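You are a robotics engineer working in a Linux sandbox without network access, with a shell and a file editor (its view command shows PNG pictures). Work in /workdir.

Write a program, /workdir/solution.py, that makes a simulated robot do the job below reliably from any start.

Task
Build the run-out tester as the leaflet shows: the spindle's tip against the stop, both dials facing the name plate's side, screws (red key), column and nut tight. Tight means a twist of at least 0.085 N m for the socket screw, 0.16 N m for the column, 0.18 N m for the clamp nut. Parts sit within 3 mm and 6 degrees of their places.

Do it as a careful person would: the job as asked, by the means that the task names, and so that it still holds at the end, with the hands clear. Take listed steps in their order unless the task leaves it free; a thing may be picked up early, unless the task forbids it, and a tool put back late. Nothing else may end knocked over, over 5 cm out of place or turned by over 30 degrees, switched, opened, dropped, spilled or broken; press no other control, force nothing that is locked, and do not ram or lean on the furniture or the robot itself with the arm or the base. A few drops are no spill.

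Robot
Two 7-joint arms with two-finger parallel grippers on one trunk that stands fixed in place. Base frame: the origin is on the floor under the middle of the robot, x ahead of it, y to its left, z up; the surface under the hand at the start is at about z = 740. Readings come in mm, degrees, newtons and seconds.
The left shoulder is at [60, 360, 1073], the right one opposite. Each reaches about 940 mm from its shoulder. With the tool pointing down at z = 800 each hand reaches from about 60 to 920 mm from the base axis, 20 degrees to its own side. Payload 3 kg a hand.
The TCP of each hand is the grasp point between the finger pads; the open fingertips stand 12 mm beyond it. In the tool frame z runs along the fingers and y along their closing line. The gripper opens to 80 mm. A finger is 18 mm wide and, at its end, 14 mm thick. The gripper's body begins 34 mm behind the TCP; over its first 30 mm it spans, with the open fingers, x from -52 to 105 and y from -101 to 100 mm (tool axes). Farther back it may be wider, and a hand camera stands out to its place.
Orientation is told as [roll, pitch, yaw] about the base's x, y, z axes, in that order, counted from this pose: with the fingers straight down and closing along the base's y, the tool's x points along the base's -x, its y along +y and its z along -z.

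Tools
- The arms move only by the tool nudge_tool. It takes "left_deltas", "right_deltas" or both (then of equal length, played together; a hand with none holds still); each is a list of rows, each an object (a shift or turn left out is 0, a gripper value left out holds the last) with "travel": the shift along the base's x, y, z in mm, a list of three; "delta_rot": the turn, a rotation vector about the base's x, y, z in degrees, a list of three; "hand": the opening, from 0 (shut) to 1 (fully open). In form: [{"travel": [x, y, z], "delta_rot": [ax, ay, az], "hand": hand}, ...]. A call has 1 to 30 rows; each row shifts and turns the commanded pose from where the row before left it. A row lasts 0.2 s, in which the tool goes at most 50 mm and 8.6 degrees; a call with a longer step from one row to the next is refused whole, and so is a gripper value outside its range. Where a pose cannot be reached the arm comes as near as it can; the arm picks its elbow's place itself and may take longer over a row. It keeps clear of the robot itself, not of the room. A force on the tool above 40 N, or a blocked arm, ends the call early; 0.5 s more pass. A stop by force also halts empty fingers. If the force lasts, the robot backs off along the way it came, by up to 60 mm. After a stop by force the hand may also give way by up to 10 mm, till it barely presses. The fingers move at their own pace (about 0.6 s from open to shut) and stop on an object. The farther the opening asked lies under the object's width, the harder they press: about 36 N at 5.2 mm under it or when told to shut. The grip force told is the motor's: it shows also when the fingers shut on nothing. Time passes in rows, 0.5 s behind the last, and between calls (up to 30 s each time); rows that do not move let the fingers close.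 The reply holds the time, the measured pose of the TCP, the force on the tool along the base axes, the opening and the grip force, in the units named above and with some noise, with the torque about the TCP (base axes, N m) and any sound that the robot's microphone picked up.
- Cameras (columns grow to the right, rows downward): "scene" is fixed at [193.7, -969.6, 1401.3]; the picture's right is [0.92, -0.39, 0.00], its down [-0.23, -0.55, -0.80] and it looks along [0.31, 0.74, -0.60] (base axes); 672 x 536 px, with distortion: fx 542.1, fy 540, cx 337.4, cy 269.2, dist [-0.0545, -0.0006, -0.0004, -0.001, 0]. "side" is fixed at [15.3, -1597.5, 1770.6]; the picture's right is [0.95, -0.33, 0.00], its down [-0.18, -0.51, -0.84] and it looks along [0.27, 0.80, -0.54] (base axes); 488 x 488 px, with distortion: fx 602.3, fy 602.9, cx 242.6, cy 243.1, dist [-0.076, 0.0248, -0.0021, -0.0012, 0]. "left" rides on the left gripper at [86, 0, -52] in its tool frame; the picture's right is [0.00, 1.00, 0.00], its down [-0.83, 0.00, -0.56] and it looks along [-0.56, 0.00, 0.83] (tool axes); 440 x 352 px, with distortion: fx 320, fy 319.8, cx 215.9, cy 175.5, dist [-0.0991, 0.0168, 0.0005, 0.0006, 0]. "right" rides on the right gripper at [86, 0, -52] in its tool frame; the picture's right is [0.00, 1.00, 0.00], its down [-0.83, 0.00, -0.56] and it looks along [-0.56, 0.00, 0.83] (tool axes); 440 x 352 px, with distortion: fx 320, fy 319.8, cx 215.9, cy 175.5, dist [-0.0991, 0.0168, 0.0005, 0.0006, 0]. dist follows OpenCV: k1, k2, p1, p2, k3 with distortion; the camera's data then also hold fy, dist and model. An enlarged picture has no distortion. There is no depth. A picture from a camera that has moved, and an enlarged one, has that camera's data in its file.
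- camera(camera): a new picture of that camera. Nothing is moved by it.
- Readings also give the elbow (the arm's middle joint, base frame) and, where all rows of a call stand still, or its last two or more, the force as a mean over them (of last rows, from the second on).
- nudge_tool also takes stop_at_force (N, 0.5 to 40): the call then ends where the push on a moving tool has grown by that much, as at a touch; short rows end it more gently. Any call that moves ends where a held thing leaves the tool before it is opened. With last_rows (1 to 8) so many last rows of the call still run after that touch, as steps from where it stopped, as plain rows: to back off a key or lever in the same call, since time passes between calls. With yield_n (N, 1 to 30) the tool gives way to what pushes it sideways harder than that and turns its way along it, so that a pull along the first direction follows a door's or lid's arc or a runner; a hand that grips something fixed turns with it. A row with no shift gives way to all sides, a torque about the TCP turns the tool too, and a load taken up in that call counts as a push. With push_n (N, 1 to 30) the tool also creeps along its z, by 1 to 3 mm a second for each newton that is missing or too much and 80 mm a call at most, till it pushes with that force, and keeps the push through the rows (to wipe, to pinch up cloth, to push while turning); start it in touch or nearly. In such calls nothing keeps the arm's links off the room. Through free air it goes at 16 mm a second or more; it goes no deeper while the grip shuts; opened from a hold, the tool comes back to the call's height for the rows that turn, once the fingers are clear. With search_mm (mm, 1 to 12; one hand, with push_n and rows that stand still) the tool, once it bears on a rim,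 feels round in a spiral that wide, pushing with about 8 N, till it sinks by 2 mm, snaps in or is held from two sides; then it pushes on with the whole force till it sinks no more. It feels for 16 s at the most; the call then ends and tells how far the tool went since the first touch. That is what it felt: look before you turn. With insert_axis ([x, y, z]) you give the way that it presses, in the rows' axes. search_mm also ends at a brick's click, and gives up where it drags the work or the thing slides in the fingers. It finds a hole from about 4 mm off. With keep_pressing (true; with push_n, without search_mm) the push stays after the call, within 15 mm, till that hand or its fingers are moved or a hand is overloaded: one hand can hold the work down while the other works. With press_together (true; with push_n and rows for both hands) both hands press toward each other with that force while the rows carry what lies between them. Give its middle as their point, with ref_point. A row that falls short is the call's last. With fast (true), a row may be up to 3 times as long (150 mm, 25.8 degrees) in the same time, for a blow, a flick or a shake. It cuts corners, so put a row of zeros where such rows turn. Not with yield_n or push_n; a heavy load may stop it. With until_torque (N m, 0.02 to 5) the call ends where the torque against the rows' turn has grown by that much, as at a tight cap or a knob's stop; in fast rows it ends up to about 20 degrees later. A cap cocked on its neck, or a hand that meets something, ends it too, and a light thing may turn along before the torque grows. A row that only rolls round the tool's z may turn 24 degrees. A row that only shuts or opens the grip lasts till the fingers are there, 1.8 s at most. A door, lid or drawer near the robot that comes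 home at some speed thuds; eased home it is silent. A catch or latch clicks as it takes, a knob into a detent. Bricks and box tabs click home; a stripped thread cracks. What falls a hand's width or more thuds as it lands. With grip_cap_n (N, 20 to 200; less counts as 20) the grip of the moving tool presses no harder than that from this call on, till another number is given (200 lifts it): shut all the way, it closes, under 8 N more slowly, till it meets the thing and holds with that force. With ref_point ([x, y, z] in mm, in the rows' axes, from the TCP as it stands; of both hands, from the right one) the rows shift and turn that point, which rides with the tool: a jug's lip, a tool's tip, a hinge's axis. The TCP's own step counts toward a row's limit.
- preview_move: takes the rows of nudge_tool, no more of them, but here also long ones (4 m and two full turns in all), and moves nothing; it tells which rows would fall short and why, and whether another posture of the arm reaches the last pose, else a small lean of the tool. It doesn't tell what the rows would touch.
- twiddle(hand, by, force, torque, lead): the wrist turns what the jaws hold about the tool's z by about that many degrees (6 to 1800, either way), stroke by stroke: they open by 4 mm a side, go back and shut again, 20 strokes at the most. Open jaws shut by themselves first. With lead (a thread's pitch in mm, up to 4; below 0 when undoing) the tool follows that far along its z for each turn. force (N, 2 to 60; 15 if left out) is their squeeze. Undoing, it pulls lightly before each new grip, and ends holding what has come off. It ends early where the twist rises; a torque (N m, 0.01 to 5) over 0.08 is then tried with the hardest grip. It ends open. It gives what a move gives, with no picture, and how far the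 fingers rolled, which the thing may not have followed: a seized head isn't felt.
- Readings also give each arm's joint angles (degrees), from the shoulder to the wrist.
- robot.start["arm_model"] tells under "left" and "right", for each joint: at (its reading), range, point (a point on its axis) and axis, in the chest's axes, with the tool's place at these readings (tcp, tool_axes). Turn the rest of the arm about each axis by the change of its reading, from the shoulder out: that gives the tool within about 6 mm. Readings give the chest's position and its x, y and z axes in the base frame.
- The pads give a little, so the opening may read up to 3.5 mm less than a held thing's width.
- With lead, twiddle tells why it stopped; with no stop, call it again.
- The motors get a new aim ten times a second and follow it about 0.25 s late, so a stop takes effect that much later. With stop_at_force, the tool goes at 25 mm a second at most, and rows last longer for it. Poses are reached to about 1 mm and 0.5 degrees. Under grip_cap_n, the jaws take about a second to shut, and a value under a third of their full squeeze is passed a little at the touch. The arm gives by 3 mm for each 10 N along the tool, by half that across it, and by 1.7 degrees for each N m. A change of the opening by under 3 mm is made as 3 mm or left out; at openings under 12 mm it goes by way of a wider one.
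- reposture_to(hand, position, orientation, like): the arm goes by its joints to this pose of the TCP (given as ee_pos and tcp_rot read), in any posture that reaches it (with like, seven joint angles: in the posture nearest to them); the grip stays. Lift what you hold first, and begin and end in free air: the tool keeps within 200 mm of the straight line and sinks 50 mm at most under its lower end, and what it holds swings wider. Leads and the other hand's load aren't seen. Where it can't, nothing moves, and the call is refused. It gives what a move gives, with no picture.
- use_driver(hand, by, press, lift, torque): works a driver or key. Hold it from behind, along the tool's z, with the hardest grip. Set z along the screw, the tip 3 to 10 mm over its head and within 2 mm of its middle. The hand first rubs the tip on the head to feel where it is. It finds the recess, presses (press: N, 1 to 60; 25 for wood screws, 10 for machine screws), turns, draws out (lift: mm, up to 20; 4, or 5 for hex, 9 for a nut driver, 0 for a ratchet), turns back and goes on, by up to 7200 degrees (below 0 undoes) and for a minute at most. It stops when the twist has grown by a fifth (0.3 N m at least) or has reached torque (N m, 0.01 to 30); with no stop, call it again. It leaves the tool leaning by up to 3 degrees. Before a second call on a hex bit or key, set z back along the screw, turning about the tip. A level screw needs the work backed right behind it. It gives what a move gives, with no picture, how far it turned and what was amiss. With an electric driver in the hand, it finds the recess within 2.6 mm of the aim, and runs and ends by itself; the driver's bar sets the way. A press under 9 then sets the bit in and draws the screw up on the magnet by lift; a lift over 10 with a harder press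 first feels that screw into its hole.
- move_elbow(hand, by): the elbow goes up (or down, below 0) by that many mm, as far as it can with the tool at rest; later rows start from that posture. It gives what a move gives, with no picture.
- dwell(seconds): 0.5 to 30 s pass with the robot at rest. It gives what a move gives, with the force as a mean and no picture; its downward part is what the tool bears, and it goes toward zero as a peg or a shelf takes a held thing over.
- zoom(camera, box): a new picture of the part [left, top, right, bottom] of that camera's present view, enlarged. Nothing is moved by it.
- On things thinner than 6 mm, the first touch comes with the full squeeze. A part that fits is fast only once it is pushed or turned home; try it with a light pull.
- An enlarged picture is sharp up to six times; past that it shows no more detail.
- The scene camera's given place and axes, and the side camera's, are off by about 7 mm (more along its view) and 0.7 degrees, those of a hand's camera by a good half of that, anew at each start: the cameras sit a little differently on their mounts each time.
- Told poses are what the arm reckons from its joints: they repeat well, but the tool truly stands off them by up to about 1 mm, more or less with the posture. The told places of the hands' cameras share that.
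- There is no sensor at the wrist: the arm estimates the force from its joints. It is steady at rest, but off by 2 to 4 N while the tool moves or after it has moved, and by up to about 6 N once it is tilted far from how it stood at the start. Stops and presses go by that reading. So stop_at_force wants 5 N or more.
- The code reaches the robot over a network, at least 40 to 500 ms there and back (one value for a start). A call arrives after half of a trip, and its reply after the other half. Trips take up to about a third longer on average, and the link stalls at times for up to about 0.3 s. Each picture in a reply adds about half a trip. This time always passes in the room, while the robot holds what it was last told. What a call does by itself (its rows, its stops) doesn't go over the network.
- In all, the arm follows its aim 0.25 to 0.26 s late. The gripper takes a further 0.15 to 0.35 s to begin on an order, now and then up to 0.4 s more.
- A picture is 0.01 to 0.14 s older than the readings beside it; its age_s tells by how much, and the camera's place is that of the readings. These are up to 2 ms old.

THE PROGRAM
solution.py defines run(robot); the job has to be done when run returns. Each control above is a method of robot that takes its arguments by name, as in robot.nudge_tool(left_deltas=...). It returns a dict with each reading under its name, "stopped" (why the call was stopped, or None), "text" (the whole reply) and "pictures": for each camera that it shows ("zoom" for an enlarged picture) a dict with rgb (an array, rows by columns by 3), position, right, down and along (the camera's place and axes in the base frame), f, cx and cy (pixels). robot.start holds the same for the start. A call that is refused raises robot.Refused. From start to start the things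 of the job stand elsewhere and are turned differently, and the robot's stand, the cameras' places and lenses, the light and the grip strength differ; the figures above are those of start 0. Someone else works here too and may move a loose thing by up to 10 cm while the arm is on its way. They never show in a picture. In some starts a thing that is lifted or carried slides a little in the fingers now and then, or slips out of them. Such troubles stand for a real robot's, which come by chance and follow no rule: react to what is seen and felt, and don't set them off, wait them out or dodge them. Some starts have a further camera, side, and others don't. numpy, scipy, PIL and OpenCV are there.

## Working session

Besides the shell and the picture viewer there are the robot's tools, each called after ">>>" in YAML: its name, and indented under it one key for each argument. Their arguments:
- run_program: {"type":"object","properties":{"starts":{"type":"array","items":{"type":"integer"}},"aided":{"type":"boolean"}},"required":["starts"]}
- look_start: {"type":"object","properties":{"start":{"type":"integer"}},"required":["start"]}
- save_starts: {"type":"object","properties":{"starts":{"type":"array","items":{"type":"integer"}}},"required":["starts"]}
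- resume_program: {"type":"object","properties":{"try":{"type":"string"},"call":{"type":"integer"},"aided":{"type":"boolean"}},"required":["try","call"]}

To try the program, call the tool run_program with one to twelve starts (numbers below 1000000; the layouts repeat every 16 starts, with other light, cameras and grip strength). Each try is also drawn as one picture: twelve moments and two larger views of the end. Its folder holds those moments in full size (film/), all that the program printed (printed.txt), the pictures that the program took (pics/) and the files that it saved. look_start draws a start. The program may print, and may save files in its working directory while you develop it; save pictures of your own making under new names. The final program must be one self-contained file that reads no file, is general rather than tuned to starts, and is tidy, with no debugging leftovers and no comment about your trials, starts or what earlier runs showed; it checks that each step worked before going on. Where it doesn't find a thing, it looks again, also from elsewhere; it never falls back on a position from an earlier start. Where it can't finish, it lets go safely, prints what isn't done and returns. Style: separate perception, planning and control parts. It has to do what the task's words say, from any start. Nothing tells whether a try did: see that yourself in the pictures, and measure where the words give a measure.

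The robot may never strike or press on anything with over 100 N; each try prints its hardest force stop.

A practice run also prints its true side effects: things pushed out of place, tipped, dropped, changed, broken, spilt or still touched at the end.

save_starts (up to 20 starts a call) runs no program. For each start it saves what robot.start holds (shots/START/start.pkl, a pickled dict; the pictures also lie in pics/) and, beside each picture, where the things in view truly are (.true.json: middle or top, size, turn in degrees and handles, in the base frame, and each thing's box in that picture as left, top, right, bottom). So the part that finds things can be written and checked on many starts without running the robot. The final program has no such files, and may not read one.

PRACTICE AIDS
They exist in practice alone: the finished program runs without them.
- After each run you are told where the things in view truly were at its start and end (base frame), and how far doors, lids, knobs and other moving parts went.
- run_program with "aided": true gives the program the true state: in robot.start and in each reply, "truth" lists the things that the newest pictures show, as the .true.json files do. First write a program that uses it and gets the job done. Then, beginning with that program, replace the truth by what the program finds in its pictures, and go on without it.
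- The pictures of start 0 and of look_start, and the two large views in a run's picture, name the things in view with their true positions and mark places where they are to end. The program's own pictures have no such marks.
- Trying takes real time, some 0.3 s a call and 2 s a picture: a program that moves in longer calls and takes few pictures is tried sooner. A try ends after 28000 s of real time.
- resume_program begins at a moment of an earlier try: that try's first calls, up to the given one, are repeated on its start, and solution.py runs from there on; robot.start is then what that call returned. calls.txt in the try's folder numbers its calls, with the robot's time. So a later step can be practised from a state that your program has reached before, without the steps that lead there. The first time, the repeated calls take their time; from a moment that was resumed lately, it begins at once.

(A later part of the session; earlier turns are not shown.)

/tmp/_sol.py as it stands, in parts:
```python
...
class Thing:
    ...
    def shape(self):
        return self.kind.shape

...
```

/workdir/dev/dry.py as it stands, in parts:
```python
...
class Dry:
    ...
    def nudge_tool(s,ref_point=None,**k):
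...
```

```bash
cd /workdir && cat dev/debug.py dev/lg.py dev/rv.py dev/b.sh dev/build.py dev/edit.py; cat /tmp/x.py
```

```text
# ---- development only
import pickle, time, traceback, resource
_KINDS={k.name:k for k in PARTS+(BASE,VEE_BOARD,GAUGE_BOARD,LEAFLET)}
_LOG=open('log.txt','w'); _N=[0]; _T=[0.0]; _VIEWS=[]
def log(*a):
    print(f'[{_N[0]} t{_T[0]:.0f} c{time.process_time():.0f}]',*a,file=_LOG,flush=True)
def _fmt(T): return f'{T[:3,3].round(1).tolist()} z{T[:3,2].round(2).tolist()} yaw{heading(T[:3,0]):.0f}'
_call=Rig.call
def _logged_call(self,tool,**k):
    try: r=_call(self,tool,**k)
    except Failure as f:
        _N[0]+=1; log('REFUSED',f); raise
    _N[0]+=1; _T[0]=r.get('t',_T[0])
    txt=' | '.join(l for l in r['text'].split('\n') if l and not l.startswith(('left_','right_','chest','t:')) and 'joints allow' not in l).replace('the commanded pose now lies on the row\'s line, as far along as the tool got','').replace('the force on the tool changed by as much as was asked','FORCE').replace('the commanded pose is now the measured one','')
    opts={a:b for a,b in k.items() if not a.endswith('deltas')}
    if tool in('camera','zoom') or 'every row is in reach' in txt: return r
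    side=k.get('hand') or ('left' if 'left_deltas' in k else 'right'); a=self.arms[side=='right']
    if tool=='reposture_to': opts={}
    if 'until_torque' in k and 'crack' not in txt and 'sound' not in txt: return r
    if r.get('stopped') or set(opts)-{'stop_at_force'} or tool not in('nudge_tool','reposture_to') or txt or np.linalg.norm(a.force)>7:
        log('   ',tool,side[0],len(k.get(side+'_deltas',[])),opts,'F',a.force.round(1).tolist(),'Tz',a.torque[2],'w',a.width,'z',a.T[2,3].round(1),'yaw',round(heading(-a.T[:3,0])),'::',txt[:600])
    return r
Rig.call=_logged_call
def _things(w): return [(t.kind.name if t.kind.colour!=SOFT else t.shape.corners,t.T) for t in w.fixtures+w.parts]
_view=Eyes.view
def _logged_view(self,arm,points=None):
    v=_view(self,arm,points)
    pic=dict(rgb=cv2.imencode('.png',v.rgb)[1],position=v.told[:3,3],right=v.told[:3,0],down=v.told[:3,1],along=v.told[:3,2],f=v.f[0],fy=v.f[1],cx=v.c[0],cy=v.c[1],dist=v.dist)
    with open('views.pkl','ab') as f: pickle.dump(dict(n=_N[0],pic=pic,side=arm.side,place=arm.camera.place,mount=arm.camera.mount,bench=arm.camera.bench,hands=[(a.width,a.T) for a in self.rig.arms],things=_things(self.world),nb=len(self.world.boards)),f)
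    return v
Eyes.view=_logged_view
def _wrap(cls,name,after=None,before=None):
    f=getattr(cls,name)
    def g(self,*a,**k):
        if before: before(self,*a,**k)
        try: r=f(self,*a,**k)
        except Failure as e:
            log('  !',name,e); raise
        if after: after(self,r,*a,**k)
        return r
    setattr(cls,name,g)
_wrap(Eyes,'confirm',lambda s,r,part,point=None: log('confirm',part.kind.name,r,f'{part.score:.2f}',None if point is None else point.round(),part.T is not None and _fmt(pose(part.centre,part.T[:3,:3]))))
_wrap(Eyes,'find_base',lambda s,r,v: log('base',_fmt(s.world.base.T),[(t.kind.name,round(float(t.score),2),t.T[:2,3].round().tolist(),round(heading(t.T[:3,0]))) for t in s.world.boards+s.world.scenery]))
_wrap(Eyes,'survey',lambda s,r: log('survey',_fmt(s.world.base.T),[(p.kind.name[:6],round(float(p.score),2)) for p in s.world.parts],'MB',resource.getrusage(0).ru_maxrss//1000))
_wrap(Mover,'travel')
def save_state(job,tag):
    rig,world=job.rig,job.world
    log('=====',tag)
    idx=lambda p: None if p is None else world.parts.index(p)
    if not _B.get('saved'): pickle.dump({k:v for k,v in rig.robot.start.items()},open('start.pkl','wb')); _B['saved']=1
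    pickle.dump(dict(n=_N[0],things=_things(world),built=[idx(p) for p in world.built],scores=[t.score for t in world.fixtures],
        places=[a.camera.place for a in rig.arms],arms=[(a.camera.mount,a.camera.bench,idx(a.load),a.hold,a.aim,a.pinch) for a in rig.arms],
        seats=[(idx(s.part),s.finished) for ss in job.steps for s in ss],flags=(job.surveyed,job.key_out,job.inspected)),open(f'state_{_N[0]}.pkl','wb'))
def _thing(k,T): return Thing(_KINDS[k] if isinstance(k,str) else Kind('rag',Shape(8,SOFT).solid(k),SOFT),T)
def load_world(d):
    th=[_thing(*t) for t in d['things']]; w=World(); n=len(w.parts); nb=d.get('nb',2)
    w.base,w.boards,w.scenery,w.parts=th[0],th[1:1+nb],th[1+nb:-n],th[-n:]; w.built=[w.parts[i] for i in d.get('built',[])]
    return w
def load_job(robot,path):
    import os
    d=pickle.load(open(path,'rb')); now=robot.start; _N[0]=d['n']
    class Proxy:
        start={**pickle.load(open(os.path.dirname(path)+'/start.pkl','rb')),**{k:v for k,v in now.items() if k not in('pictures','arm_model')}}
        def __getattr__(s,n): return getattr(robot,n)
    job=Job(Proxy()); rig=job.rig; w=job.world; vars(w).update(vars(load_world(d)))
    for t,sc in zip(w.fixtures,d['scores']): t.score=sc
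    for a,(m,b,l,h,aim,a.pinch),a.camera.place in zip(rig.arms,d['arms'],d['places']):
        a.camera.mount,a.camera.bench,a.load,a.hold,a.aim=m,b,None if l is None else w.parts[l],h,aim
    for s,(i,s.finished) in zip([s for ss in job.steps for s in ss],d['seats']): s.part=None if i is None else w.parts[i]
    job.surveyed,job.key_out,job.inspected=d['flags']
    return job
def _c(c): return f"{c.arm.side[0]} w{c.grasp.width:.0f} o{c.opening:.0f} lean{angle_between(c.T[:3,2],-Z):.0f} c{c.cost:.1f} G{c.grasp.T[:3,3].round().tolist()}"
def _pl(pl): return 'None' if pl is None else f'{pl.cost:.1f} {_c(pl.take)} | {_c(pl.put)}'+(f' | HO lean{angle_between(pl.give.T[:3,2],-Z):.0f} {pl.give.T[:3,3].round()}' if pl.give else '')
_wrap(Planner,'plan',lambda s,r,part,*a,**k: log('plan',part.kind.name,_pl(r)))
_wrap(Planner,'aside',lambda s,r,part,*a,**k: log('aside',part.kind.name,_pl(r)))
_B={}
_wrap(Eyes,'sight',lambda s,r,arm,part: log('sight',f'{part.score:.2f}',arm.T[:3,:3].T.dot(part.centre-apply(_B['T'],part.shape.centre)).round(1),np.round(unlike(part.kind,part.T,_B['T'])[1],1)),lambda s,arm,part:_B.update(T=part.T))
_wrap(Eyes,'in_hand',lambda s,r,arm,v=None: log('in_hand',f'{arm.load.score:.2f}',apply(arm.hold@inverse(_B['h']),0*Z).round(1).tolist(),rotvec(arm.hold[:3,:3]@_B['h'][:3,:3].T).round(1)),lambda s,arm,v=None:_B.update(h=arm.hold))
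_wrap(Eyes,'refit',lambda s,r,f,v: log('refit',f'{f.score:.2f}',(f.T-_B['b'])[:3,3].round(1),rotvec(f.T[:3,:3]@_B['b'][:3,:3].T).round(2)),lambda s,f,v:_B.update(b=f.T))
_wrap(Fitter,'lower',lambda s,r,c,*a,**k: log('lowered',(c.arm.T-c.T)[:3,3].round(1),rotvec(c.arm.T[:3,:3]@c.T[:3,:3].T).round(1),'F',c.arm.force.round(1)))
_wrap(Planner,'pass_on',lambda s,r,arm,*a,**k: log('pass_on',_pl(r)))
np.set_printoptions(suppress=True)
_wrap(Eyes,'offset',lambda s,r,th,v,p: th and log('offset',r.round(2)))
_wrap(Handler,'close_in',lambda s,r,part,c,T: log('gripped w',c.arm.width,'missed',apply(inverse(c.arm.T),T[:3,3]).round(1),'F',c.arm.force.round(1)))

_wrap(Eyes,'shows',lambda s,r,part,v: log('shows',part.kind.name,r,f'{part.score:.2f} rate {s.evidence(v,part).rate(part,True)[0]:.2f}'))
_wrap(Eyes,'height_over',lambda s,r,arm,seat: log('height',round(r,2),f'{seat.part.score:.2f}'))
_wrap(Eyes,'find_again',lambda s,r,f: log('find_again',f.kind.name,_fmt(f.T)))
_wrap(Planner,'strokes',lambda s,r,p,t: log('strokes',r[0].side,r[3]))
_wrap(Planner,'pusher',lambda s,r,seat: log('pusher',r[0].side,_fmt(r[2])))
_wrap(Tightener,'stroke',lambda s,r,arm,st,span,th,pace,tw: log('stroke',pace,round(tw,2),round(r[0]),r[1],'Tz',*_B['tz'][-2:],'F',_B['F'],'w',_B['w']))
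_play=Rig.play
def _p(s,arm,path,opening=None,**o):
    r=_play(s,arm,path,opening,**o); _B['tz']=_B.get('tz',[])[-3:]+[arm.torque[2]]
    if 'until_torque' in o: _B.update(F=arm.force.round().tolist(),w=arm.width)
    if opening==0: _B['ff']=r.get(arm.side+'_finger_force')
    return r
Rig.play=_p
for _n in ('survey','put','finish','stow_key','inspect'):
    _wrap(Job,_n,None,lambda s,*a,_n=_n: save_state(s,_n+' '+(a[0].kind.name if a else '')))
RESUME=None
def run(robot):
    job=load_job(robot,'/workdir/runs/'+RESUME) if RESUME else Job(robot)
    try: job.run()
    except Exception: log(traceback.format_exc()); print('CRASH')
    log('end MB',resource.getrusage(0).ru_maxrss//1000,'grip',_B.get('ff'),'base',job.world.base.T is not None and _fmt(job.world.base.T))
"""lg.py run [from [to]] [pattern]: a compact log"""
import sys,re,glob
run=sys.argv[1]; nums=[int(a) for a in sys.argv[2:] if a.isdigit()]; pat=[a for a in sys.argv[2:] if not a.isdigit()]
a,b=(nums+[0,10**6][len(nums):])
for l in open(glob.glob(f'/workdir/runs/{run}/log.txt')[0]):
    l=re.sub(r'stops so far: \d+, the hardest at \d+ N( \| )?','',l.rstrip()); m=re.match(r'\[(\d+) t(\d+) c\d+\] *',l)
    if m:
        if not a<=int(m[1])<=b: continue
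        l=f'{m[1]} '+l[m.end():]
    if re.search(r"(\{\}|\{'stop_at_force': [\d.]+\}) F .*:: $",l) and max(abs(float(x)) for x in re.search(r'F \[(.*?)\]',l)[1].split(','))<7: continue
    l=re.sub(r"'hand'.*'torque': [\d.]+|, 'insert_axis': \[0, 0, -1\]|nudge_tool |\(left hand\)|\(right hand\)|stop_at_|socket ",'',l); l=re.sub(r' +',' ',l)
    if not pat or re.search(pat[0],l): print(l[:int(pat[1][1:]) if pat[1:] else 170])
"""Replay helpers for views.pkl of a run."""
import sys,time; sys.path.insert(0,'/workdir/dev'); from lib import *
S=load(); from sol import *
KINDS={k.name:k for k in PARTS+(BASE,VEE_BOARD,GAUGE_BOARD,LEAFLET)}
def records(run):
    out=[]; f=open(glob.glob(f'/workdir/runs/{run}/views.pkl')[0],'rb')
    while True:
        try: out.append(pickle.load(f))
        except EOFError: return out
def _thing(k,T): return Thing(KINDS[k] if isinstance(k,str) else Kind('rag',Shape(8,SOFT).solid(k),SOFT),T)
def world_of(d):
    th=[_thing(*t) for t in d['things']]; w=World(); n=len(w.parts); nb=d.get('nb',2)
    w.base,w.boards,w.scenery,w.parts=th[0],th[1:1+nb],th[1+nb:-n],th[-n:]; w.built=[w.parts[i] for i in d.get('built',[])]
    return w
def view_of(d,cam=None):
    c=cam or Camera(d.get('place',CAMERA_IN_TOOL[:3,3]))
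    if not cam: c.mount,c.bench=d['mount'],d['bench']
    v=View({**d['pic'],'rgb':cv2.imdecode(d['pic']['rgb'],1)},c,[Thing(hand_kind(round(w)),T) for w,T in d['hands'][::1 if d['side']=='left' else -1]]); v.n=d['n']; v.side=d['side']
    return v
def between(R,a,b): return [d for d in R if a<=d['n']<=b]
def evid(w,views,*but): return Evidence(views,[t for t in w.fixtures if t.kind.colour!=SOFT],w.known(*but))
def part(w,name,i=0): return [p for p in w.parts if p.kind.name.startswith(name)][i]
if __name__=='__main__':
    ims=[]
    for spec in sys.argv[1:]:   # run:a:b[:name[:i]]
        run,a,b,*nm=spec.split(':'); 
        for d in between(records(run),int(a),int(b)):
            w=world_of(d); v=view_of(d); th=[t for t in w.things() if t.kind.colour!=SOFT]
            if nm and nm[0]=='raw': im=v.rgb.copy()
            else: im=draw(v,[part(w,nm[0],int(nm[1]) if nm[1:] else 0)] if nm else th,1,th)
            cv2.putText(im,f"{run[-2:]}:{d['n']}",(3,14),0,0.5,(255,255,0)); ims.append(im)
    grid(ims,min(3,len(ims)) if len(ims)!=4 else 2)
#!/bin/bash
# b.sh [run/state_N.pkl] : dev build, optionally resuming
cd /workdir; if [ -n "$1" ]; then echo "RESUME='$1'" > /tmp/res.py; else echo > /tmp/res.py; fi; shift
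python dev/build.py dev/debug.py /tmp/res.py "$@"
import sys, glob
files=sorted(glob.glob('/workdir/src/*.py'))
src='\n\n'.join(open(f).read().rstrip('\n')+'\n' for f in files)
for extra in sys.argv[1:]: src+='\n\n'+open(extra).read()
open('/workdir/solution.py','w').write(src)
compile(src,'solution.py','exec'); print(len(src.splitlines()),'lines')
def sub(p,*pairs):
    s=open(p).read()
    for a,b in pairs:
        assert s.count(a)==1,(p,s.count(a),a)
        s=s.replace(a,b)
    open(p,'w').write(s)
def run(robot):
    def tr(tag):
        r=robot.zoom(camera='right',box=[150,130,290,242]); t=r['truth']; t=t['things'] if isinstance(t,dict) else t
        print(tag,[(x['name'][:4],x['centre'],x['yaw'],x['tilt']) for x in t if x['name'][:6] in('socket','tester')],r['right_ee_pos'],r['right_contact_force'],r['right_grip_width'])
        cv2.imwrite(f'{tag}.png',r['pictures']['zoom']['rgb'][:,:,::-1])
    tr('a')
    robot.nudge_tool(right_deltas=[dict(hand=22/80)]); tr('b')
    robot.nudge_tool(right_deltas=[dict(travel=[0,0,5])]*3); tr('c')
    robot.nudge_tool(right_deltas=[dict(travel=[0,0,15])]*2); tr('d')
```

```bash
cd /workdir && cat src/40_search.py | sed -n 120,358p
```

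```text
        fit([thing], views, (14, 9, 6), taken, [lying_flat(thing.T)], stride=2)
        thing.score += np.mean([m.residuals(thing.T)[1].mean() for m in (Matches(view, thing, 5, taken) for view in views)
                                if m.count >= 20] or [0])
    return max(things, key=lambda thing: thing.score, default=None)


def find_cloth(views, beyond):
    """The blue rag that may lie on the bench beyond some x, as a low heap; or None."""
    res = 6.0
    layers, middle = ground_layers(views, TABLE_Z + 35, res)
    blue = cv2.morphologyEx((layers[DIRECTIONS + BLUE] > 0.5).astype(np.uint8), cv2.MORPH_OPEN, np.ones((7, 7), np.uint8))
    labels = cv2.connectedComponents(blue)[1]
    for label in 1 + np.argsort(-np.bincount(labels.ravel())[1:]):
        spread = res * (np.argwhere(labels == label)[:, ::-1] - np.array(blue.shape[::-1]) // 2) + middle[:2, 3]
        centre = spread.mean(0)
        if centre[0] > beyond and len(spread) * res ** 2 > 8000:
            heap = [np.column_stack([share * (spread - centre), np.full(len(spread), z)]) for share, z in ((1, 0), (0.6, 85))]
            return Thing(Kind("rag", Shape(8, SOFT).solid(np.vstack(heap)), SOFT), pose((*centre, TABLE_Z)))
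    return None


def identify(things, kinds, views):
    """Settles which of some oblong things is of which kind, and which way round each lies."""
    def best_way(thing, kind):
        ways = [Thing(kind, thing.T @ spin(Z, yaw)) for yaw in (0, 180)]
        return max(((edge_score(way, views)[0], way) for way in ways), key=lambda rated: rated[0])

    options = [[best_way(thing, kind) for thing, kind in zip(order, kinds)] for order in itertools.permutations(things)]
    return [way for _, way in max(options, key=lambda option: sum(score for score, _ in option))]


@lru_cache(maxsize=None)
def patterns(kind):
    """The kind's patterns in a patch from all sides: (rotation in the patch's axes, bias, layers, cells, weights)."""
    res, radius = cell_size(kind), kind.shape.radius
    if kind.round:
        tilts = np.radians(np.arange(0, 181, 10))
        eyes = np.column_stack([np.sin(tilts), 0 * tilts, np.cos(tilts)])
    else:
        eyes = directions(170)
    rolls = np.array([turn(Z, a) for a in np.linspace(0, 360, int(np.clip(2.2 * radius / res, 24, 60)), endpoint=False)])
    found = []
    for eye in eyes:
        looks = Looks(kind, kind.shape.centre + 330 * eye, 1.5 * res)
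        weights, bias = looks.scaled(kind)
        rotations = rolls @ frame(eye, Z).T

        def project(points):
            q = (points - kind.shape.centre) @ rotations.transpose(0, 2, 1)
            return q[..., :2] * 330 / (330 - q[..., 2:]) / res

        found += [(R, bias, numbers, cells, weights) for R, numbers, cells in zip(rotations, *looks.cells(project))]
    return found


class Evidence:
    """Some views, and what in them is not explained by the things that are already known."""

    def __init__(self, views, fixtures, known):
        self.views, self.things = views, list(fixtures)
        boards = [thing for thing in fixtures if thing.kind.colour == WOOD]
        self.colours = [view.colours(boards) for view in views]
        self.covered = [view.silhouette(view.hands, 3) for view in views]
        for view, colours in zip(views, self.colours):
            self.discount(view, colours, fixtures)
        for thing in known:
            self.explain(thing)

    @staticmethod
    def discount(view, colours, fixtures):
        """Takes out what only looks like a part: the grey fixtures, the base's dark sides, and holes."""
        colours[view.silhouette([thing for thing in fixtures if thing.kind.colour == GREY], 1), LIGHT] = 0.3
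        dark = view.silhouette([thing for thing in fixtures if thing.kind.colour == GREY], 2).astype(np.uint8)
        for thing in fixtures:
            pixels = lambda points: np.rint(view.project(apply(thing.T, points))).astype(np.int32)
            if thing.kind is BASE:
                cv2.fillConvexPoly(dark, pixels(rectangle((-97, 97), (-72, 72), 0)), 0)
            for centre, radius in thing.shape.holes:
                cv2.circle(dark, pixels(centre).tolist(), int(min(radius * view.scale(apply(thing.T, centre)) + 2, 99)), 1, -1)
        colours[dark > 0, DARK] *= 0.3

    def explain(self, thing):
        self.things.append(thing)
        for view, colours in zip(self.views, self.colours):
            colours[view.silhouette([thing], 1), :WOOD] *= 0.2

    def places(self, kind, allowed, most):
        """Where blobs of the kind's colour and size lie, the plainest first."""
        size = np.sqrt(usual_looks(kind)[1])
        found = []
        for view, colours, covered in zip(self.views, self.colours, self.covered):
            sigma = float(np.clip(0.3 * size * view.scale(view.on_level([view.c], BOARD_Z)[0]), 1.5, 40))
            image = colours[..., kind.colour] * ~covered
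            blobs = cv2.GaussianBlur(image, (0, 0), sigma) - cv2.GaussianBlur(image, (0, 0), 3 * sigma)
            v, u = np.nonzero((blobs == cv2.dilate(blobs, np.ones((int(2 * sigma) | 1,) * 2, np.uint8))) & (blobs > 0.05))
            if len(u):
                points = view.on_level(np.column_stack([u, v]), BOARD_Z + (100 if kind is KEY else 8))
                keep = allowed(points)
                found += zip(blobs[v, u][keep], points[keep])
        merged = []
        for strength, point in sorted(found, key=lambda f: -f[0]):
            near = [m for m in merged if np.linalg.norm(m[1] / m[0] - point) < 0.45 * kind.shape.radius + 6]
            if near:
                near[0][:] = near[0][0] + strength, near[0][1] + strength * point
            else:
                merged.append([strength, strength * point])
        return [total / strength for strength, total in sorted(merged, key=lambda m: -m[0])[:most]]

    def patch(self, number, point, res, half):
        """A view's patch that faces its camera; what stands in front of the point's level is blanked out."""
        view = self.views[number]
        patch = Patch(view, self.colours[number], self.covered[number], pose(point, frame(view.eye - point, X)), res, half)
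        sight = patch.points.reshape(-1, 3) - view.eye
        level = view.eye + sight * ((point[2] + 4 - view.eye[2]) / np.minimum(sight[:, 2:], -1e-3))
        patch.blank(~view.sees(level, self.things).reshape(patch.valid.shape))
        return patch

    def guesses(self, kind, point):
        """Rough rated poses of a thing near a point: its patterns are slid over each view, and the views vote."""
        res, shape = cell_size(kind), kind.shape
        reach = 2 * int((0.5 * shape.radius + 14) / res / 2)
        patches = [self.patch(i, point, res, int(shape.radius / res) + reach + 4)
                   for i, view in enumerate(self.views) if view.inside(view.project(point), 3)]
        patches = sorted(patches, key=lambda patch: -patch.valid.mean())[:3]
        if not patches:
            return []
        rotations = np.array([R for R, *_ in patterns(kind)])
        tried = patches[0].T[:3, :3] @ rotations
        signature = lambda R: R[:, :, 2] if kind.round else R.reshape(-1, 9)
        steps = np.arange(-reach, reach + 1, 1.5) * res
        centres = point + np.array(list(itertools.product(steps, steps, steps[::2] * 1.3)))
        centres = centres[(centres[:, 2] > TABLE_Z) & (np.linalg.norm(centres - point, axis=1) < 1.1 * reach * res)]
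        votes = []
        for patch in patches:
            slide = sliding(patch.layers, reach, 2)
            scores = np.array([slide(*pattern).ravel() + np.float32(bias) for _, bias, *pattern in patterns(kind)])
            nearest = cKDTree(signature(patch.T[:3, :3] @ rotations)).query(signature(tried))[1]
            u, v = np.clip(np.rint((patch.cells(centres) + reach) / 2).astype(int), 0, reach).T
            votes.append((scores[nearest], v * (reach + 1) + u))
        hopeful = np.argsort(-sum(scores.max(axis=1) for scores, _ in votes))[:1200]
        lowest = ((shape.corners - shape.centre) @ tried[hopeful, 2].T).min(axis=0)[:, None] + centres[:, 2]
        total = sum(scores[hopeful][:, cell] for scores, cell in votes) / len(votes)
        total -= 0.02 * np.maximum(TABLE_Z - 2 - lowest, 0) + 0.004 * np.maximum(lowest - BOARD_Z - 2, 0)
        best = total.argmax(axis=1)
        rated = [(total[k, best[k]], pose(centres[best[k]], tried[hopeful[k]]) @ pose(-shape.centre))
                 for k in np.argsort(-total.max(axis=1))[:60]]
        return distinct(rated, kind, 7, 4, 17)

    def rate(self, thing, expected=False):
        """How well a thing at its pose explains the views (1 is very well); and how many views' worth show it.

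        A pose that shows more of the thing rates higher, unless the thing is expected to be just there."""
        total = shares = 0.0
        for view, colours in zip(self.views, self.colours):
            matches = Matches(view, thing, 1.0, self.things)
            if matches.count < 4:
                continue
            looks = Looks(thing.kind, apply(inverse(thing.T), view.eye), 1.5 * cell_size(thing.kind))
            weights, bias = looks.scaled(thing.kind, 0.0 if expected else 0.8)
            points = apply(thing.T, looks.points[looks.parts > 0])
            seen = view.sees(points, self.things)
            u, v = np.rint(view.project(points[seen])).astype(int).T
            paint = np.where(looks.parts[looks.parts > 0] == 1, 0.7, 0.1)
            paint[seen] = colours[v, u, looks.colours[seen] - DIRECTIONS]
            upright = np.flatnonzero(np.abs(looks.normals @ thing.T[2, :3]) < 0.1)
            mirrors = upright[looks.colours[upright] == DIRECTIONS + LIGHT]       # they show the bench's colours
            paint[mirrors] = np.maximum(paint[mirrors], 0.55 * (abs(thing.T[2, 2]) > 0.95))
            edges = np.full(len(looks.tangents), 1.6 * matches.residuals(thing.T)[1].mean())
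            total += matches.share * (weights @ np.concatenate([edges, paint]) + bias)
            shares += matches.share
        sunk = max([TABLE_Z - apply(thing.T, thing.shape.corners)[:, 2].min()] +
                   [overlap(thing, other) for other in self.things if other.kind.shape.radius > 100 and not stowed(thing, other)])
        afloat = 0 if expected else min([apply(thing.T, thing.shape.corners)[:, 2].min() - TABLE_Z] +
                                        [-overlap(thing, other) for other in self.things])
        return total / (shares + 1e-9) - 0.08 * max(sunk - 2, 0) - 0.04 * np.clip(afloat - 5, 0, 15), shares

    def settle(self, kind, T, expected=False):
        """The rating and the pose of a thing that is fitted from T on."""
        thing = Thing(kind, T)
        fit([thing], self.views, (4, 3, 2, 1.2), self.things, [Prior(T, (5, 5, 5), (15, 15, 15))], stride=2)
        score, share = self.rate(thing, expected)
        return score * min(1.0, share / 0.8), thing.T

    def polish(self, kind, score, T):
        """Tries turned copies of a fitted pose, for as long as one of them fits better."""
        middle = pose(kind.shape.centre)
        turns = [spin(axis, a) for axis in ((X, Y) if kind.round else (X, Y, Z)) for a in (-25, 25, 180)]
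        turns += [spin(Z, a) for a in (-55, 55, -90, 90, -130, 130) if kind is DIAL]
        while True:
            best = max((self.settle(kind, T @ middle @ S @ inverse(middle)) for S in turns), key=lambda rated: rated[0])
            if best[0] < score + 0.02:
                return score, kind.likenesses(T)[0]
            score, T = best

    def search(self, kind, allowed, hints=(), most=4):
        """Rated poses of things of a kind, the best first. Hints are poses that are likely."""
        rated = [(score + 0.7, T) for score, T in (self.settle(kind, T, True) for T in hints) if score > FOUND]
        if len(rated) < kind.count:
            rough = [guess for point in self.places(kind, allowed, most) for guess in self.guesses(kind, point)]
            fitted = [self.settle(kind, T) for _, T in distinct(rough, kind, 3 * most + 2, 3, 12)]
            apart = distinct(fitted, kind, kind.count + 1, 0.5 * kind.shape.radius, 180)
            rated += [self.polish(kind, *entry) for entry in apart if entry[0] > FOUND - 0.15]
        return rated

    def find(self, things, allowed, hints=lambda kind: (), most=3):
        """Gives poses to as many of the things as it can, to the surest first."""
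        for colour in dict.fromkeys(thing.kind.colour for thing in things):
            for attempt in range(2):
                missing = [thing for thing in things if thing.kind.colour == colour and thing.T is None]
                pool = [(score, kind, T) for kind in dict.fromkeys(thing.kind for thing in missing)
                        for score, T in self.search(kind, allowed, hints(kind), most + kind.count) if score > FOUND]
                if not self.accept(missing, pool):
                    break

    def accept(self, missing, pool):
        """Hands out rated poses, which must not run into each other; tells whether any was taken."""
        taken = False
        while pool:
            score, kind, T = max(pool, key=lambda entry: entry[0] + 0.2 * np.log(entry[1].shape.radius))
            thing = next(thing for thing in missing if thing.kind is kind and thing.T is None)
            thing.T, thing.score, taken = T, score, True
            self.explain(thing)
            wanted = {thing.kind for thing in missing if thing.T is None}
            pool = [(self.rate(Thing(k, P))[0] if overlap(Thing(k, P), thing) > -10 else s, k, P) for s, k, P in pool
                    if k in wanted and overlap(Thing(k, P), thing) < 3]
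            pool = [entry for entry in pool if entry[0] > FOUND]
        return taken


def overlap(thing, other):
    """How deep a thing lies in another."""
    if np.linalg.norm(thing.centre - other.centre) > thing.shape.radius + other.shape.radius:
        return -np.inf
    return -thing.distance_to(other)


def stowed(thing, fixture):
    """Whether a thing stands upright over a fixture, so that it may be in a hole or on a peg."""
    return thing.T[2, 2] > 0.98 and thing.kind not in (VEE, ARM, SPINDLE) and thing.centre[2] > fixture.T[2, 3] + 3
```

```bash
cd /workdir && cat > /tmp/x.py <<'EOF'
def run(robot):
    def tr(tag,m):
        r=robot.zoom(camera='right',box=[150,130,290,242]); t=r['truth']; t=t['things'] if isinstance(t,dict) else t
        print(tag,[(x['name'][:4],x['centre'],x['yaw'],x['tilt']) for x in t if x['name'][:6] in('socket','tester')],m['right_ee_pos'],m['right_contact_force'],m['right_grip_width'])
        cv2.imwrite(f'{tag}.png',r['pictures']['zoom']['rgb'][:,:,::-1])
    tr('a',robot.start)
    tr('b',robot.nudge_tool(right_deltas=[dict(hand=22/80)]))
    tr('c',robot.nudge_tool(right_deltas=[dict(travel=[0,0,5])]*3))
    tr('d',robot.nudge_tool(right_deltas=[dict(travel=[0,0,15])]*2))
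EOF
python dev/build.py /tmp/x.py; python dev/lg.py 026_start0 100 160; sed -n 125,140p runs/026_start0/calls.txt | cut -c1-300
```

```text
2959 lines
103 sight 1.12 [ 0.4 -0.4 -0.4] 1.1
106 gripped w 3.4 missed [-0.7 -0.7 0.8] F [-0.2 2.9 1.8]
108 in_hand 0.05 [2.2, -0.0, 2.9] [ 0. -0.6 -0. ]
113 in_hand 0.38 [0.7, 0.0, 0.6] [-0. 0.5 0. ]
116 sight 0.35 [-1.7 -0.2 -0.9] 0.7
119 gripped w 9.0 missed [ 0.3 -0.4 -0.3] F [-2.3 2.2 3.4]
124 in_hand 0.71 [-0.9, -0.1, -1.8] [-0. 0.3 -0. ]
129 in_hand 0.45 [-0.0, 0.1, -0.2] [-0.2 0.3 -0. ]
129 refit 0.48 [-1.2 1.2 -0. ] [ 0.04 0.25 -0.06]
132 r 7 {'force': 8.0} F [-2.9, 0.6, 2.4] Tz 0.08 w 8.5 z 782.3 yaw 180 :: stopped in row 7 : FORCE;
132 lowered [ 0.1 -0. 1.2] [ 0.1 0.1 -0. ] F [-2.9 0.6 2.4]
136 shows screw False 0.18 rate -0.52
136 ! put the screw does not sit in its place
143 refit 0.44 [0.6 0.3 0.6] [-0.02 0.05 -0.06]
143 find_again vee board [418.7, 155.0, 749.9] z[0.0, 0.0, 1.0] yaw-95
150 refit 0.42 [0.5 0.2 0.6] [ 0.07 -0.2 0.1 ]
150 find_again gauge board [418.2, -416.2, 749.9] z[-0.0, -0.0, 1.0] yaw-89
150 ===== put screw
155 confirm screw True 0.99 None [374.7, 236.1, 754.2] z[0.98, 0.17, 0.13] yaw-130
155 plan screw 8.8 l w6 o18 lean7 c0.9 G[9.0, 0.0, 5.0] | r w10 o22 lean15 c0.4 G[2.0, 0.0, 29.0] | HO lean52 [540. 0. 860.]
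160 sight 1.17 [ 0. -0.4 -0.6] 1.0
125 215.0 s reposture_to
126 216.1 s nudge_tool
127 216.3 s preview_move
128 216.4 s camera
129 216.7 s zoom
130 217.8 s nudge_tool
131 218.7 s nudge_tool
132 220.7 s nudge_tool
133 222.0 s nudge_tool
134 223.5 s nudge_tool
135 224.5 s nudge_tool
136 224.7 s zoom
137 227.6 s reposture_to
138 231.2 s reposture_to
139 231.3 s camera
140 233.9 s reposture_to
```

>>> resume_program:
  try: "026_start0"
  call: 132
  aided: true

```text
start 0: the program ran to its end; ended at 225 s after 7 calls; force stops 0; side effects: none; picture: runs/028_start0/film.png
truly, at the start (base frame, mm): tester base middle [395.0, -119.0, 751.0], turned 90.0 degrees; vee block middle [475.0, 267.0, 767.0], turned -101.0 degrees; vee block middle [272.0, 173.0, 767.0], turned 28.0 degrees; end stop middle [441.0, 128.0, 782.0], turned -95.0 degrees; guide rod middle [436.0, 68.0, 800.0], turned -95.0 degrees; test spindle middle [528.0, 146.0, 770.0], turned 172.0 degrees; height sleeve middle [442.0, -300.0, 775.0], turned 127.0 degrees; gauge arm middle [325.0, -364.0, 766.0], turned -179.0 degrees; thrust washer middle [258.0, -363.0, 752.0], turned 160.0 degrees; dial indicator middle [480.0, -353.0, 759.0], turned 11.0 degrees; dial indicator middle [413.0, -548.0, 759.0], turned -137.0 degrees; socket screw middle [375.0, 236.0, 754.0], turned 131.0 degrees; socket screw middle [382.0, 200.0, 754.0], turned 50.0 degrees; column middle [363.0, -467.0, 762.0], turned 143.0 degrees; clamp nut middle [296.0, -497.0, 760.0], turned 92.0 degrees; run-out tester leaflet middle [775.0, -421.0, 873.0], turned -81.0 degrees
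truly, at the end (base frame, mm): tester base middle [395.0, -119.0, 751.0], turned 90.0 degrees; vee block middle [429.0, -81.0, 774.0], turned 90.0 degrees; vee block middle [428.0, -169.0, 774.0], turned 90.0 degrees; end stop middle [441.0, 128.0, 782.0], turned -95.0 degrees; guide rod middle [436.0, 68.0, 800.0], turned -95.0 degrees; test spindle middle [528.0, 146.0, 770.0], turned 175.0 degrees; height sleeve middle [442.0, -300.0, 775.0], turned 127.0 degrees; gauge arm middle [325.0, -364.0, 766.0], turned -179.0 degrees; thrust washer middle [258.0, -363.0, 752.0], turned 160.0 degrees; dial indicator middle [480.0, -353.0, 759.0], turned 11.0 degrees; dial indicator middle [413.0, -548.0, 759.0], turned -137.0 degrees; socket screw middle [375.0, 236.0, 754.0], turned 131.0 degrees; socket screw middle [446.0, -169.0, 767.0], turned 158.0 degrees; column middle [363.0, -467.0, 762.0], turned 143.0 degrees; clamp nut middle [296.0, -497.0, 760.0], turned 92.0 degrees; gauge board middle [418.0, -417.0, 768.0], turned -89.0 degrees
a [('test', [395.0, -119.0, 751.0], 90.0, 0), ('sock', [375.0, 236.0, 754.0], 131.0, 81), ('sock', [446.0, -168.0, 769.0], 164.0, 0)] [445.3, -168.6, 782.4] [-2.9, 0.6, 2.4] 8.5
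b [('test', [395.0, -119.0, 751.0], 90.0, 0), ('sock', [375.0, 236.0, 754.0], 131.0, 81), ('sock', [446.0, -169.0, 767.0], 158.0, 0)] [445.6, -168.4, 783.4] [-1.9, 1.8, 2.2] 21.4
c [('test', [395.0, -119.0, 751.0], 90.0, 0), ('sock', [375.0, 236.0, 754.0], 131.0, 81), ('sock', [446.0, -169.0, 767.0], 158.0, 0)] [445.4, -168.1, 797.8] [0.1, 0.6, 1.4] 21.4
d [('test', [395.0, -119.0, 751.0], 90.0, 0), ('sock', [375.0, 236.0, 754.0], 131.0, 81), ('sock', [446.0, -169.0, 767.0], 158.0, 0)] [445.5, -168.0, 827.9] [-2.0, 0.5, 0.1] 21.4
```

```bash
cd /workdir && python dev/rv.py 026_start0:128:136 026_start0:136:136:raw && ls runs/028_start0 runs/026_start0 | head -50; python - <<'EOF'
import cv2,numpy as np
a=cv2.imread('/tmp/m.png'); ims=[cv2.imread(f'/workdir/runs/028_start0/{t}.png') for t in 'abd']
b=np.hstack(ims); print(a.shape,b.shape)
b=cv2.resize(b,(a.shape[1],int(b.shape[0]*a.shape[1]/b.shape[1])))
cv2.imwrite('/tmp/m.png',np.vstack([a,b]))
EOF
```

```text
runs/026_start0:
calls.txt
film
film.png
log.txt
pics
printed.txt
solution.py
start.pkl
state_0.pkl
state_150.pkl
state_170.pkl
state_38.pkl
state_66.pkl
state_94.pkl
views.pkl

runs/028_start0:
a.png
b.png
c.png
calls.txt
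d.png
film
film.png
pics
printed.txt
solution.py
(704, 880, 3) (351, 1320, 3)
```

View /tmp/m.png

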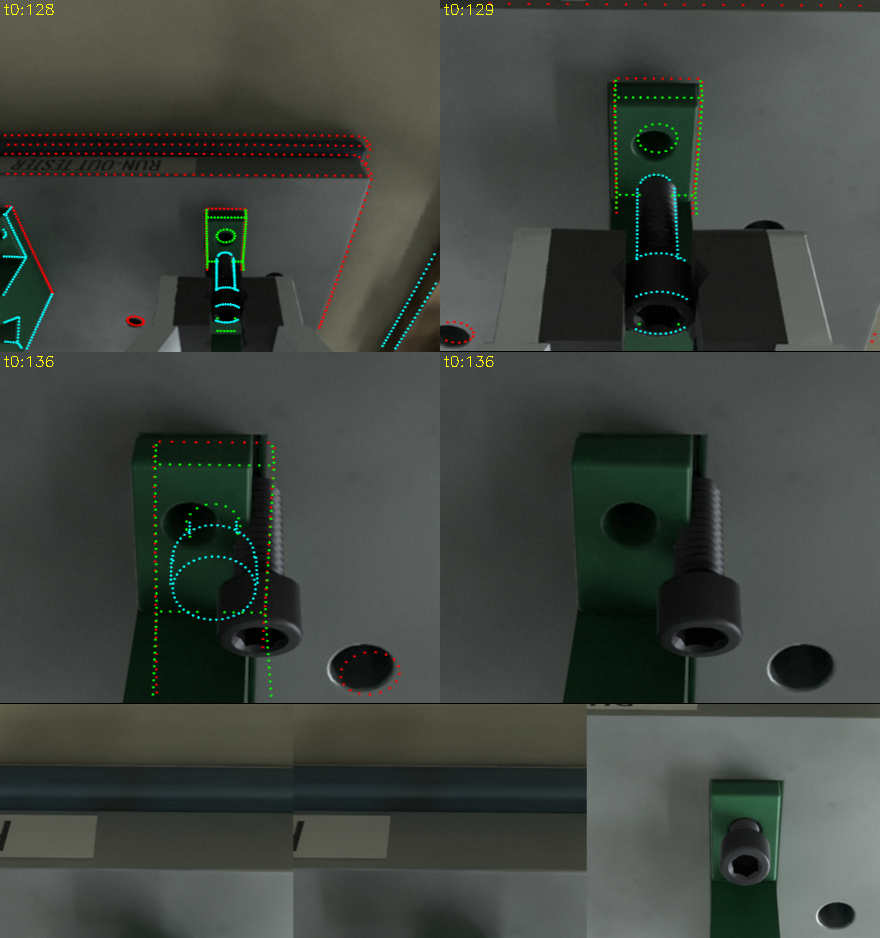

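>>> resume_program:
  try: "026_start0"
  call: 133
  aided: true

```text
start 0: the program ran to its end; ended at 226 s after 7 calls; force stops 0; side effects: none; picture: runs/029_start0/film.png
truly, at the start (base frame, mm): tester base middle [395.0, -119.0, 751.0], turned 90.0 degrees; vee block middle [475.0, 267.0, 767.0], turned -101.0 degrees; vee block middle [272.0, 173.0, 767.0], turned 28.0 degrees; end stop middle [441.0, 128.0, 782.0], turned -95.0 degrees; guide rod middle [436.0, 68.0, 800.0], turned -95.0 degrees; test spindle middle [528.0, 146.0, 770.0], turned 172.0 degrees; height sleeve middle [442.0, -300.0, 775.0], turned 127.0 degrees; gauge arm middle [325.0, -364.0, 766.0], turned -179.0 degrees; thrust washer middle [258.0, -363.0, 752.0], turned 160.0 degrees; dial indicator middle [480.0, -353.0, 759.0], turned 11.0 degrees; dial indicator middle [413.0, -548.0, 759.0], turned -137.0 degrees; socket screw middle [375.0, 236.0, 754.0], turned 131.0 degrees; socket screw middle [382.0, 200.0, 754.0], turned 50.0 degrees; column middle [363.0, -467.0, 762.0], turned 143.0 degrees; clamp nut middle [296.0, -497.0, 760.0], turned 92.0 degrees; run-out tester leaflet middle [775.0, -421.0, 873.0], turned -81.0 degrees
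truly, at the end (base frame, mm): tester base middle [395.0, -117.0, 751.0], turned 90.0 degrees; vee block middle [428.0, -79.0, 774.0], turned 90.0 degrees; vee block middle [428.0, -167.0, 774.0], turned 90.0 degrees; end stop middle [441.0, 128.0, 782.0], turned -95.0 degrees; guide rod middle [436.0, 68.0, 800.0], turned -95.0 degrees; test spindle middle [528.0, 146.0, 770.0], turned 175.0 degrees; height sleeve middle [442.0, -300.0, 775.0], turned 127.0 degrees; gauge arm middle [325.0, -364.0, 766.0], turned -179.0 degrees; thrust washer middle [258.0, -363.0, 752.0], turned 160.0 degrees; dial indicator middle [480.0, -353.0, 759.0], turned 11.0 degrees; dial indicator middle [413.0, -548.0, 759.0], turned -137.0 degrees; socket screw middle [375.0, 236.0, 754.0], turned 131.0 degrees; socket screw middle [453.0, -179.0, 766.0], turned 118.0 degrees; column middle [363.0, -467.0, 762.0], turned 143.0 degrees; clamp nut middle [296.0, -497.0, 760.0], turned 92.0 degrees; gauge board middle [418.0, -417.0, 768.0], turned -89.0 degrees
a [('test', [395.0, -118.0, 751.0], 90.0, 0), ('sock', [375.0, 236.0, 754.0], 131.0, 81), ('sock', [445.0, -174.0, 769.0], 176.0, 3)] [445.5, -168.4, 782.9] [-1.6, 1.0, 1.3] 21.8
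b [('test', [395.0, -117.0, 751.0], 90.0, 0), ('sock', [375.0, 236.0, 754.0], 131.0, 81), ('sock', [446.0, -174.0, 769.0], 176.0, 6)] [445.6, -168.0, 783.2] [-1.8, 0.5, 1.9] 21.4
c [('test', [395.0, -117.0, 751.0], 90.0, 0), ('sock', [375.0, 236.0, 754.0], 131.0, 81), ('sock', [448.0, -174.0, 771.0], -179.0, 19)] [446.1, -168.1, 798.3] [-2.7, 0.4, 0.2] 21.4
d [('test', [395.0, -117.0, 751.0], 90.0, 0), ('sock', [375.0, 236.0, 754.0], 131.0, 81), ('sock', [453.0, -179.0, 766.0], 118.0, 81)] [445.4, -167.9, 828.3] [0.1, 0.8, -0.5] 21.4
```

```bash
cd /workdir; grep -h "use_driver" runs/026_start6/log.txt | cut -c1-420 | sed "s/{'hand.*0.255}//" ; grep -h "=====" runs/026_start6/log.txt | tr '\n' ' '; tail -1 runs/026_start6/log.txt
```

```text
[244 t474 c81]     use_driver l 0  F [-1.3, 0.6, 1.7] Tz -0.07 w 14.3 z 886.8 yaw 124 :: turned: 494.0
[256 t541 c81]     use_driver l 0  F [-0.7, -0.2, 0.3] Tz -0.08 w 14.3 z 885.2 yaw 130 :: turned: 544.0
[268 t608 c82]     use_driver l 0  F [-0.1, 0.1, 0.2] Tz 0.01 w 14.3 z 883.1 yaw 124 :: turned: 372.0
[280 t630 c82]     use_driver l 0  F [-1.9, -0.4, 0.6] Tz -0.07 w 14.3 z 876.4 yaw -68 :: turned: 5.0 | stopped: the twist has grown
[292 t712 c83]     use_driver l 0  F [0.0, 0.4, 1.0] Tz -0.1 w 14.3 z 886.6 yaw 112 :: turned: 301.0
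[304 t778 c84]     use_driver l 0  F [-0.7, -0.3, -0.5] Tz -0.15 w 14.3 z 885.6 yaw 113 :: turned: 514.0
[316 t821 c84]     use_driver l 0  F [-1.3, -1.3, 1.5] Tz -0.04 w 14.3 z 877.5 yaw -160 :: stops so far: 1, the hardest at 40 N | stopped: the force on the tool passed its limit at 40 N (the readings are from after the stop);  | turned: 157.0
[326 t876 c85]     use_driver l 0  F [-0.4, -1.0, -0.5] Tz -0.11 w 14.3 z 876.2 yaw 18 :: stops so far: 1, the hardest at 40 N | turned: 444.0 | stopped: the twist has grown
[338 t907 c85]     use_driver l 0  F [-1.0, -1.0, 0.8] Tz -0.06 w 14.3 z 875.9 yaw -53 :: stops so far: 1, the hardest at 40 N | turned: 0.0 | stopped: the twist has grown
[0 t0 c0] ===== survey  [37 t58 c39] ===== put vee block [66 t127 c40] ===== put vee block [96 t175 c42] ===== put socket screw [137 t236 c50] ===== put socket screw [163 t285 c55] ===== put socket screw [175 t314 c66] ===== put socket screw [222 t389 c80] ===== finish socket screw [283 t631 c83] ===== finish socket screw [341 t909 c86] ===== stow_key  [354 t925 c86] ===== put guide rod [380 t954 c88] ===== put end stop [406 t985 c89] ===== put spindle [432 t1012 c92] ===== finish spindle [441 t1030 c92] ===== put column [486 t1101 c103] ===== finish column [568 t1244 c105] ===== put sleeve [594 t1289 c109] ===== put gauge arm [620 t1322 c111] ===== put washer [649 t1356 c112] ===== put clamp nut [674 t1399 c114] ===== put clamp nut [691 t1424 c115] ===== put clamp nut [722 t1474 c116] ===== finish clamp nut [820 t1677 c117] ===== put dial [848 t1731 c120] ===== put dial [861 t1764 c135] ===== put dial [867 t1780 c142] ===== put dial [873 t1795 c150] ===== put dial [879 t1810 c157] ===== put dial [885 t1824 c164] ===== put dial [892 t1847 c172] end MB 493 grip 41.4 base [560.8, -5.8, 761.4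] z[0.0, -0.01, 1.0] yaw-175
```

```bash
cd /workdir && python dev/lg.py 026_start2 90 330 | grep -v "refit\|sight\|gripped" | cut -c1-150 | head -70; cat runs/026_start2/printed.txt
```

```text
97 in_hand 0.64 [0.0, -0.0, -0.5] [ 0.2 -0.2 -0. ]
103 in_hand 0.53 [-0.2, 0.2, -0.1] [-0.1 -0. 0.1]
107 l 5 {'force': 6.0} F [1.1, -0.2, 1.1] Tz 0.09 w 14.0 z 784.1 yaw -142 :: stopped in row 5 : FORCE;
108 l 19 {'push_n': 9} F [-2.5, -0.5, 7.8] Tz 0.27 w 14.0 z 779.1 yaw -143 ::
108 lowered [-0.5 -0.2 0.5] [-0. -0.5 -0. ] F [-2.5 -0.5 7.8]
112 shows vee block True 0.65 rate 0.51
112 ===== put screw
116 confirm screw True 0.97 None [473.8, 383.5, 754.1] z[0.66, -0.74, 0.13] yaw67
116 plan screw 9.9 l w6 o10 lean8 c1.9 G[8.0, 0.0, 5.0] | r w10 o22 lean1 c0.0 G[0.0, 0.0, 30.0] | HO lean52 [ 420. -180. 860.]
124 l 1 {} F [0.7, 0.0, 7.1] Tz 0.1 w 3.2 z 763.5 yaw -48 ::
126 in_hand 0.53 [-0.3, 0.0, -0.4] [-0. -1.1 -0. ]
131 in_hand 0.54 [0.0, 0.0, -0.0] [-0. -0.4 -0. ]
143 in_hand 0.72 [0.2, -0.0, 0.1] [ 0. -0.9 -0. ]
148 in_hand 0.45 [0.0, 0.1, -0.3] [-0.1 0.7 0. ]
151 r 7 {'force': 8.0} F [1.9, 2.5, 1.2] Tz 0.32 w 7.6 z 788.6 yaw -143 :: stopped in row 7 : FORCE;
152 r 3 {'push_n': 12, 'search_mm': 4} F [1.6, 1.3, 1.8] Tz 0.23 w 7.6 z 788.4 yaw -143 :: the right tool went since the first touch: [-0.2, -0.1, -0.
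153 ! lower the screw did not go in
153 ! put the screw did not go in
161 find_again vee board [406.3, 316.6, 749.3] z[0.0, 0.0, 1.0] yaw-91
167 find_again gauge board [415.0, -267.5, 750.0] z[-0.01, 0.0, 1.0] yaw-90
167 ===== put screw
174 in_hand 0.48 [0.4, -0.0, -0.6] [ 0. 2.1 -0. ]
177 r 7 {'force': 8.0} F [1.2, 1.4, 1.2] Tz 0.16 w 7.6 z 798.5 yaw -143 :: stopped in row 4 : FORCE;
178 r 3 {'push_n': 12, 'search_mm': 4} F [-0.7, 1.8, 0.1] Tz 0.19 w 7.6 z 788.7 yaw -143 :: the right tool went since the first touch: [-0.1, 0.3, -9.
179 r 3 {'push_n': 12, 'search_mm': 4} F [0.9, 0.9, 1.8] Tz 0.29 w 7.6 z 787.8 yaw -143 :: the right tool went since the first touch: [-0.3, -0.5, -0.
179 lowered [0.1 0.1 1.1] [ 0.2 -0.5 0. ] F [0.9 0.9 1.8]
183 shows screw True 0.64 rate 0.32
183 ===== put screw
194 confirm screw True 0.64 None [445.0, 431.8, 754.1] z[0.96, -0.26, 0.13] yaw107
194 plan screw None
194 aside screw 4.4 l w10 o22 lean0 c0.1 G[8.0, -6.0, 23.0] | l w10 o22 lean1 c0.1 G[8.0, -6.0, 23.0]
216 confirm screw True 0.79 None [624.5, 305.7, 744.2] z[0.71, -0.69, 0.13] yaw94
216 plan screw 6.4 l w10 o22 lean37 c0.8 G[8.0, 0.0, 21.0] | l w10 o22 lean45 c3.9 G[8.0, 0.0, 21.0]
225 in_hand 0.62 [0.7, 0.1, 0.0] [-0.1 -0.1 0. ]
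231 in_hand 0.53 [0.8, 0.2, -0.3] [-0.1 0.3 0. ]
234 l 7 {'force': 8.0} F [1.8, -1.8, -0.7] Tz -0.27 w 8.6 z 789.9 yaw -143 :: stopped in row 4 : FORCE;
235 l 3 {'push_n': 12, 'search_mm': 4} F [1.1, -2.4, -0.2] Tz -0.16 w 8.6 z 781.9 yaw -143 :: the left tool went since the first touch: [3.1, 2.6, -7.
236 l 3 {'push_n': 12, 'search_mm': 4} F [0.0, -3.3, 0.1] Tz -0.23 w 8.6 z 782.0 yaw -145 :: the left tool went since the first touch: [-1.7, 1.3, 0.1
237 ! lower the screw did not go in
237 ! put the screw did not go in
237 ===== put screw
243 in_hand 0.46 [-0.0, 0.4, -0.2] [-0.3 0.2 0.1]
246 l 7 {'force': 8.0} F [1.5, -2.4, -2.0] Tz -0.09 w 8.6 z 789.7 yaw -172 :: stopped in row 5 : FORCE;
247 l 3 {'push_n': 12, 'search_mm': 4} F [0.4, -2.0, 0.1] Tz -0.06 w 8.3 z 782.0 yaw -169 :: the left tool went since the first touch: [5.3, 4.0, -7.8
248 l 3 {'push_n': 12, 'search_mm': 4} F [-4.3, -1.1, 14.3] Tz 0.01 w 8.3 z 777.0 yaw -168 :: the left tool went since the first touch: [9.7, -6.5, -4
248 lowered [15.1 -2.5 -2.9] [-0.3 1.5 4.8] F [-4.3 -1.1 14.3]
252 shows screw False 0.19 rate -0.29
252 ! put the screw does not sit in its place
252 ===== put screw
256 confirm screw False 0.19 None [466.3, 81.7, 768.3] z[0.01, 0.01, 1.0] yaw7
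266 confirm screw False 0.19 [482. 72. 758.] False
270 confirm screw False 0.19 [602. 117. 758.] False
274 confirm screw False 0.19 [223. 89. 758.] False
284 confirm screw False 0.33 None [174.9, 7.3, 746.5] z[-0.01, 0.99, -0.15] yaw8
288 confirm screw False 0.33 [222. 302. 758.] False
294 confirm screw False 0.33 [221. 376. 758.] False
304 confirm screw False 0.33 [206. 513. 758.] False
308 confirm screw False 0.33 [203. 550. 758.] False
314 confirm screw False 0.33 [190. 133. 758.] False
324 confirm screw False 0.33 [227. 353. 758.] False
330 confirm screw False 0.33 [227. 170. 758.] False
Could not put in the socket screw: the socket screw did not go in.
Could not put in the socket screw: the socket screw did not go in.
Could not put in the socket screw: the socket screw does not sit in its place.
Could not put in the socket screw: the socket screw was not found.
Could not put in the socket screw: the socket screw was not found.
Could not put in the socket screw: the socket screw was not found.
Could not put in the socket screw: the socket screw was not found.
Not done: put in the socket screw; tighten the socket screw; tighten the socket screw; put in the guide rod; put in the end stop; put in the spindle; push the spindle against the stop; put in the column; tighten the column; put in the sleeve; put in the gauge arm; put in the washer; put in the clamp nut; tighten the clamp nut; put in the dial; put in the dial; check the finished tester.
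```

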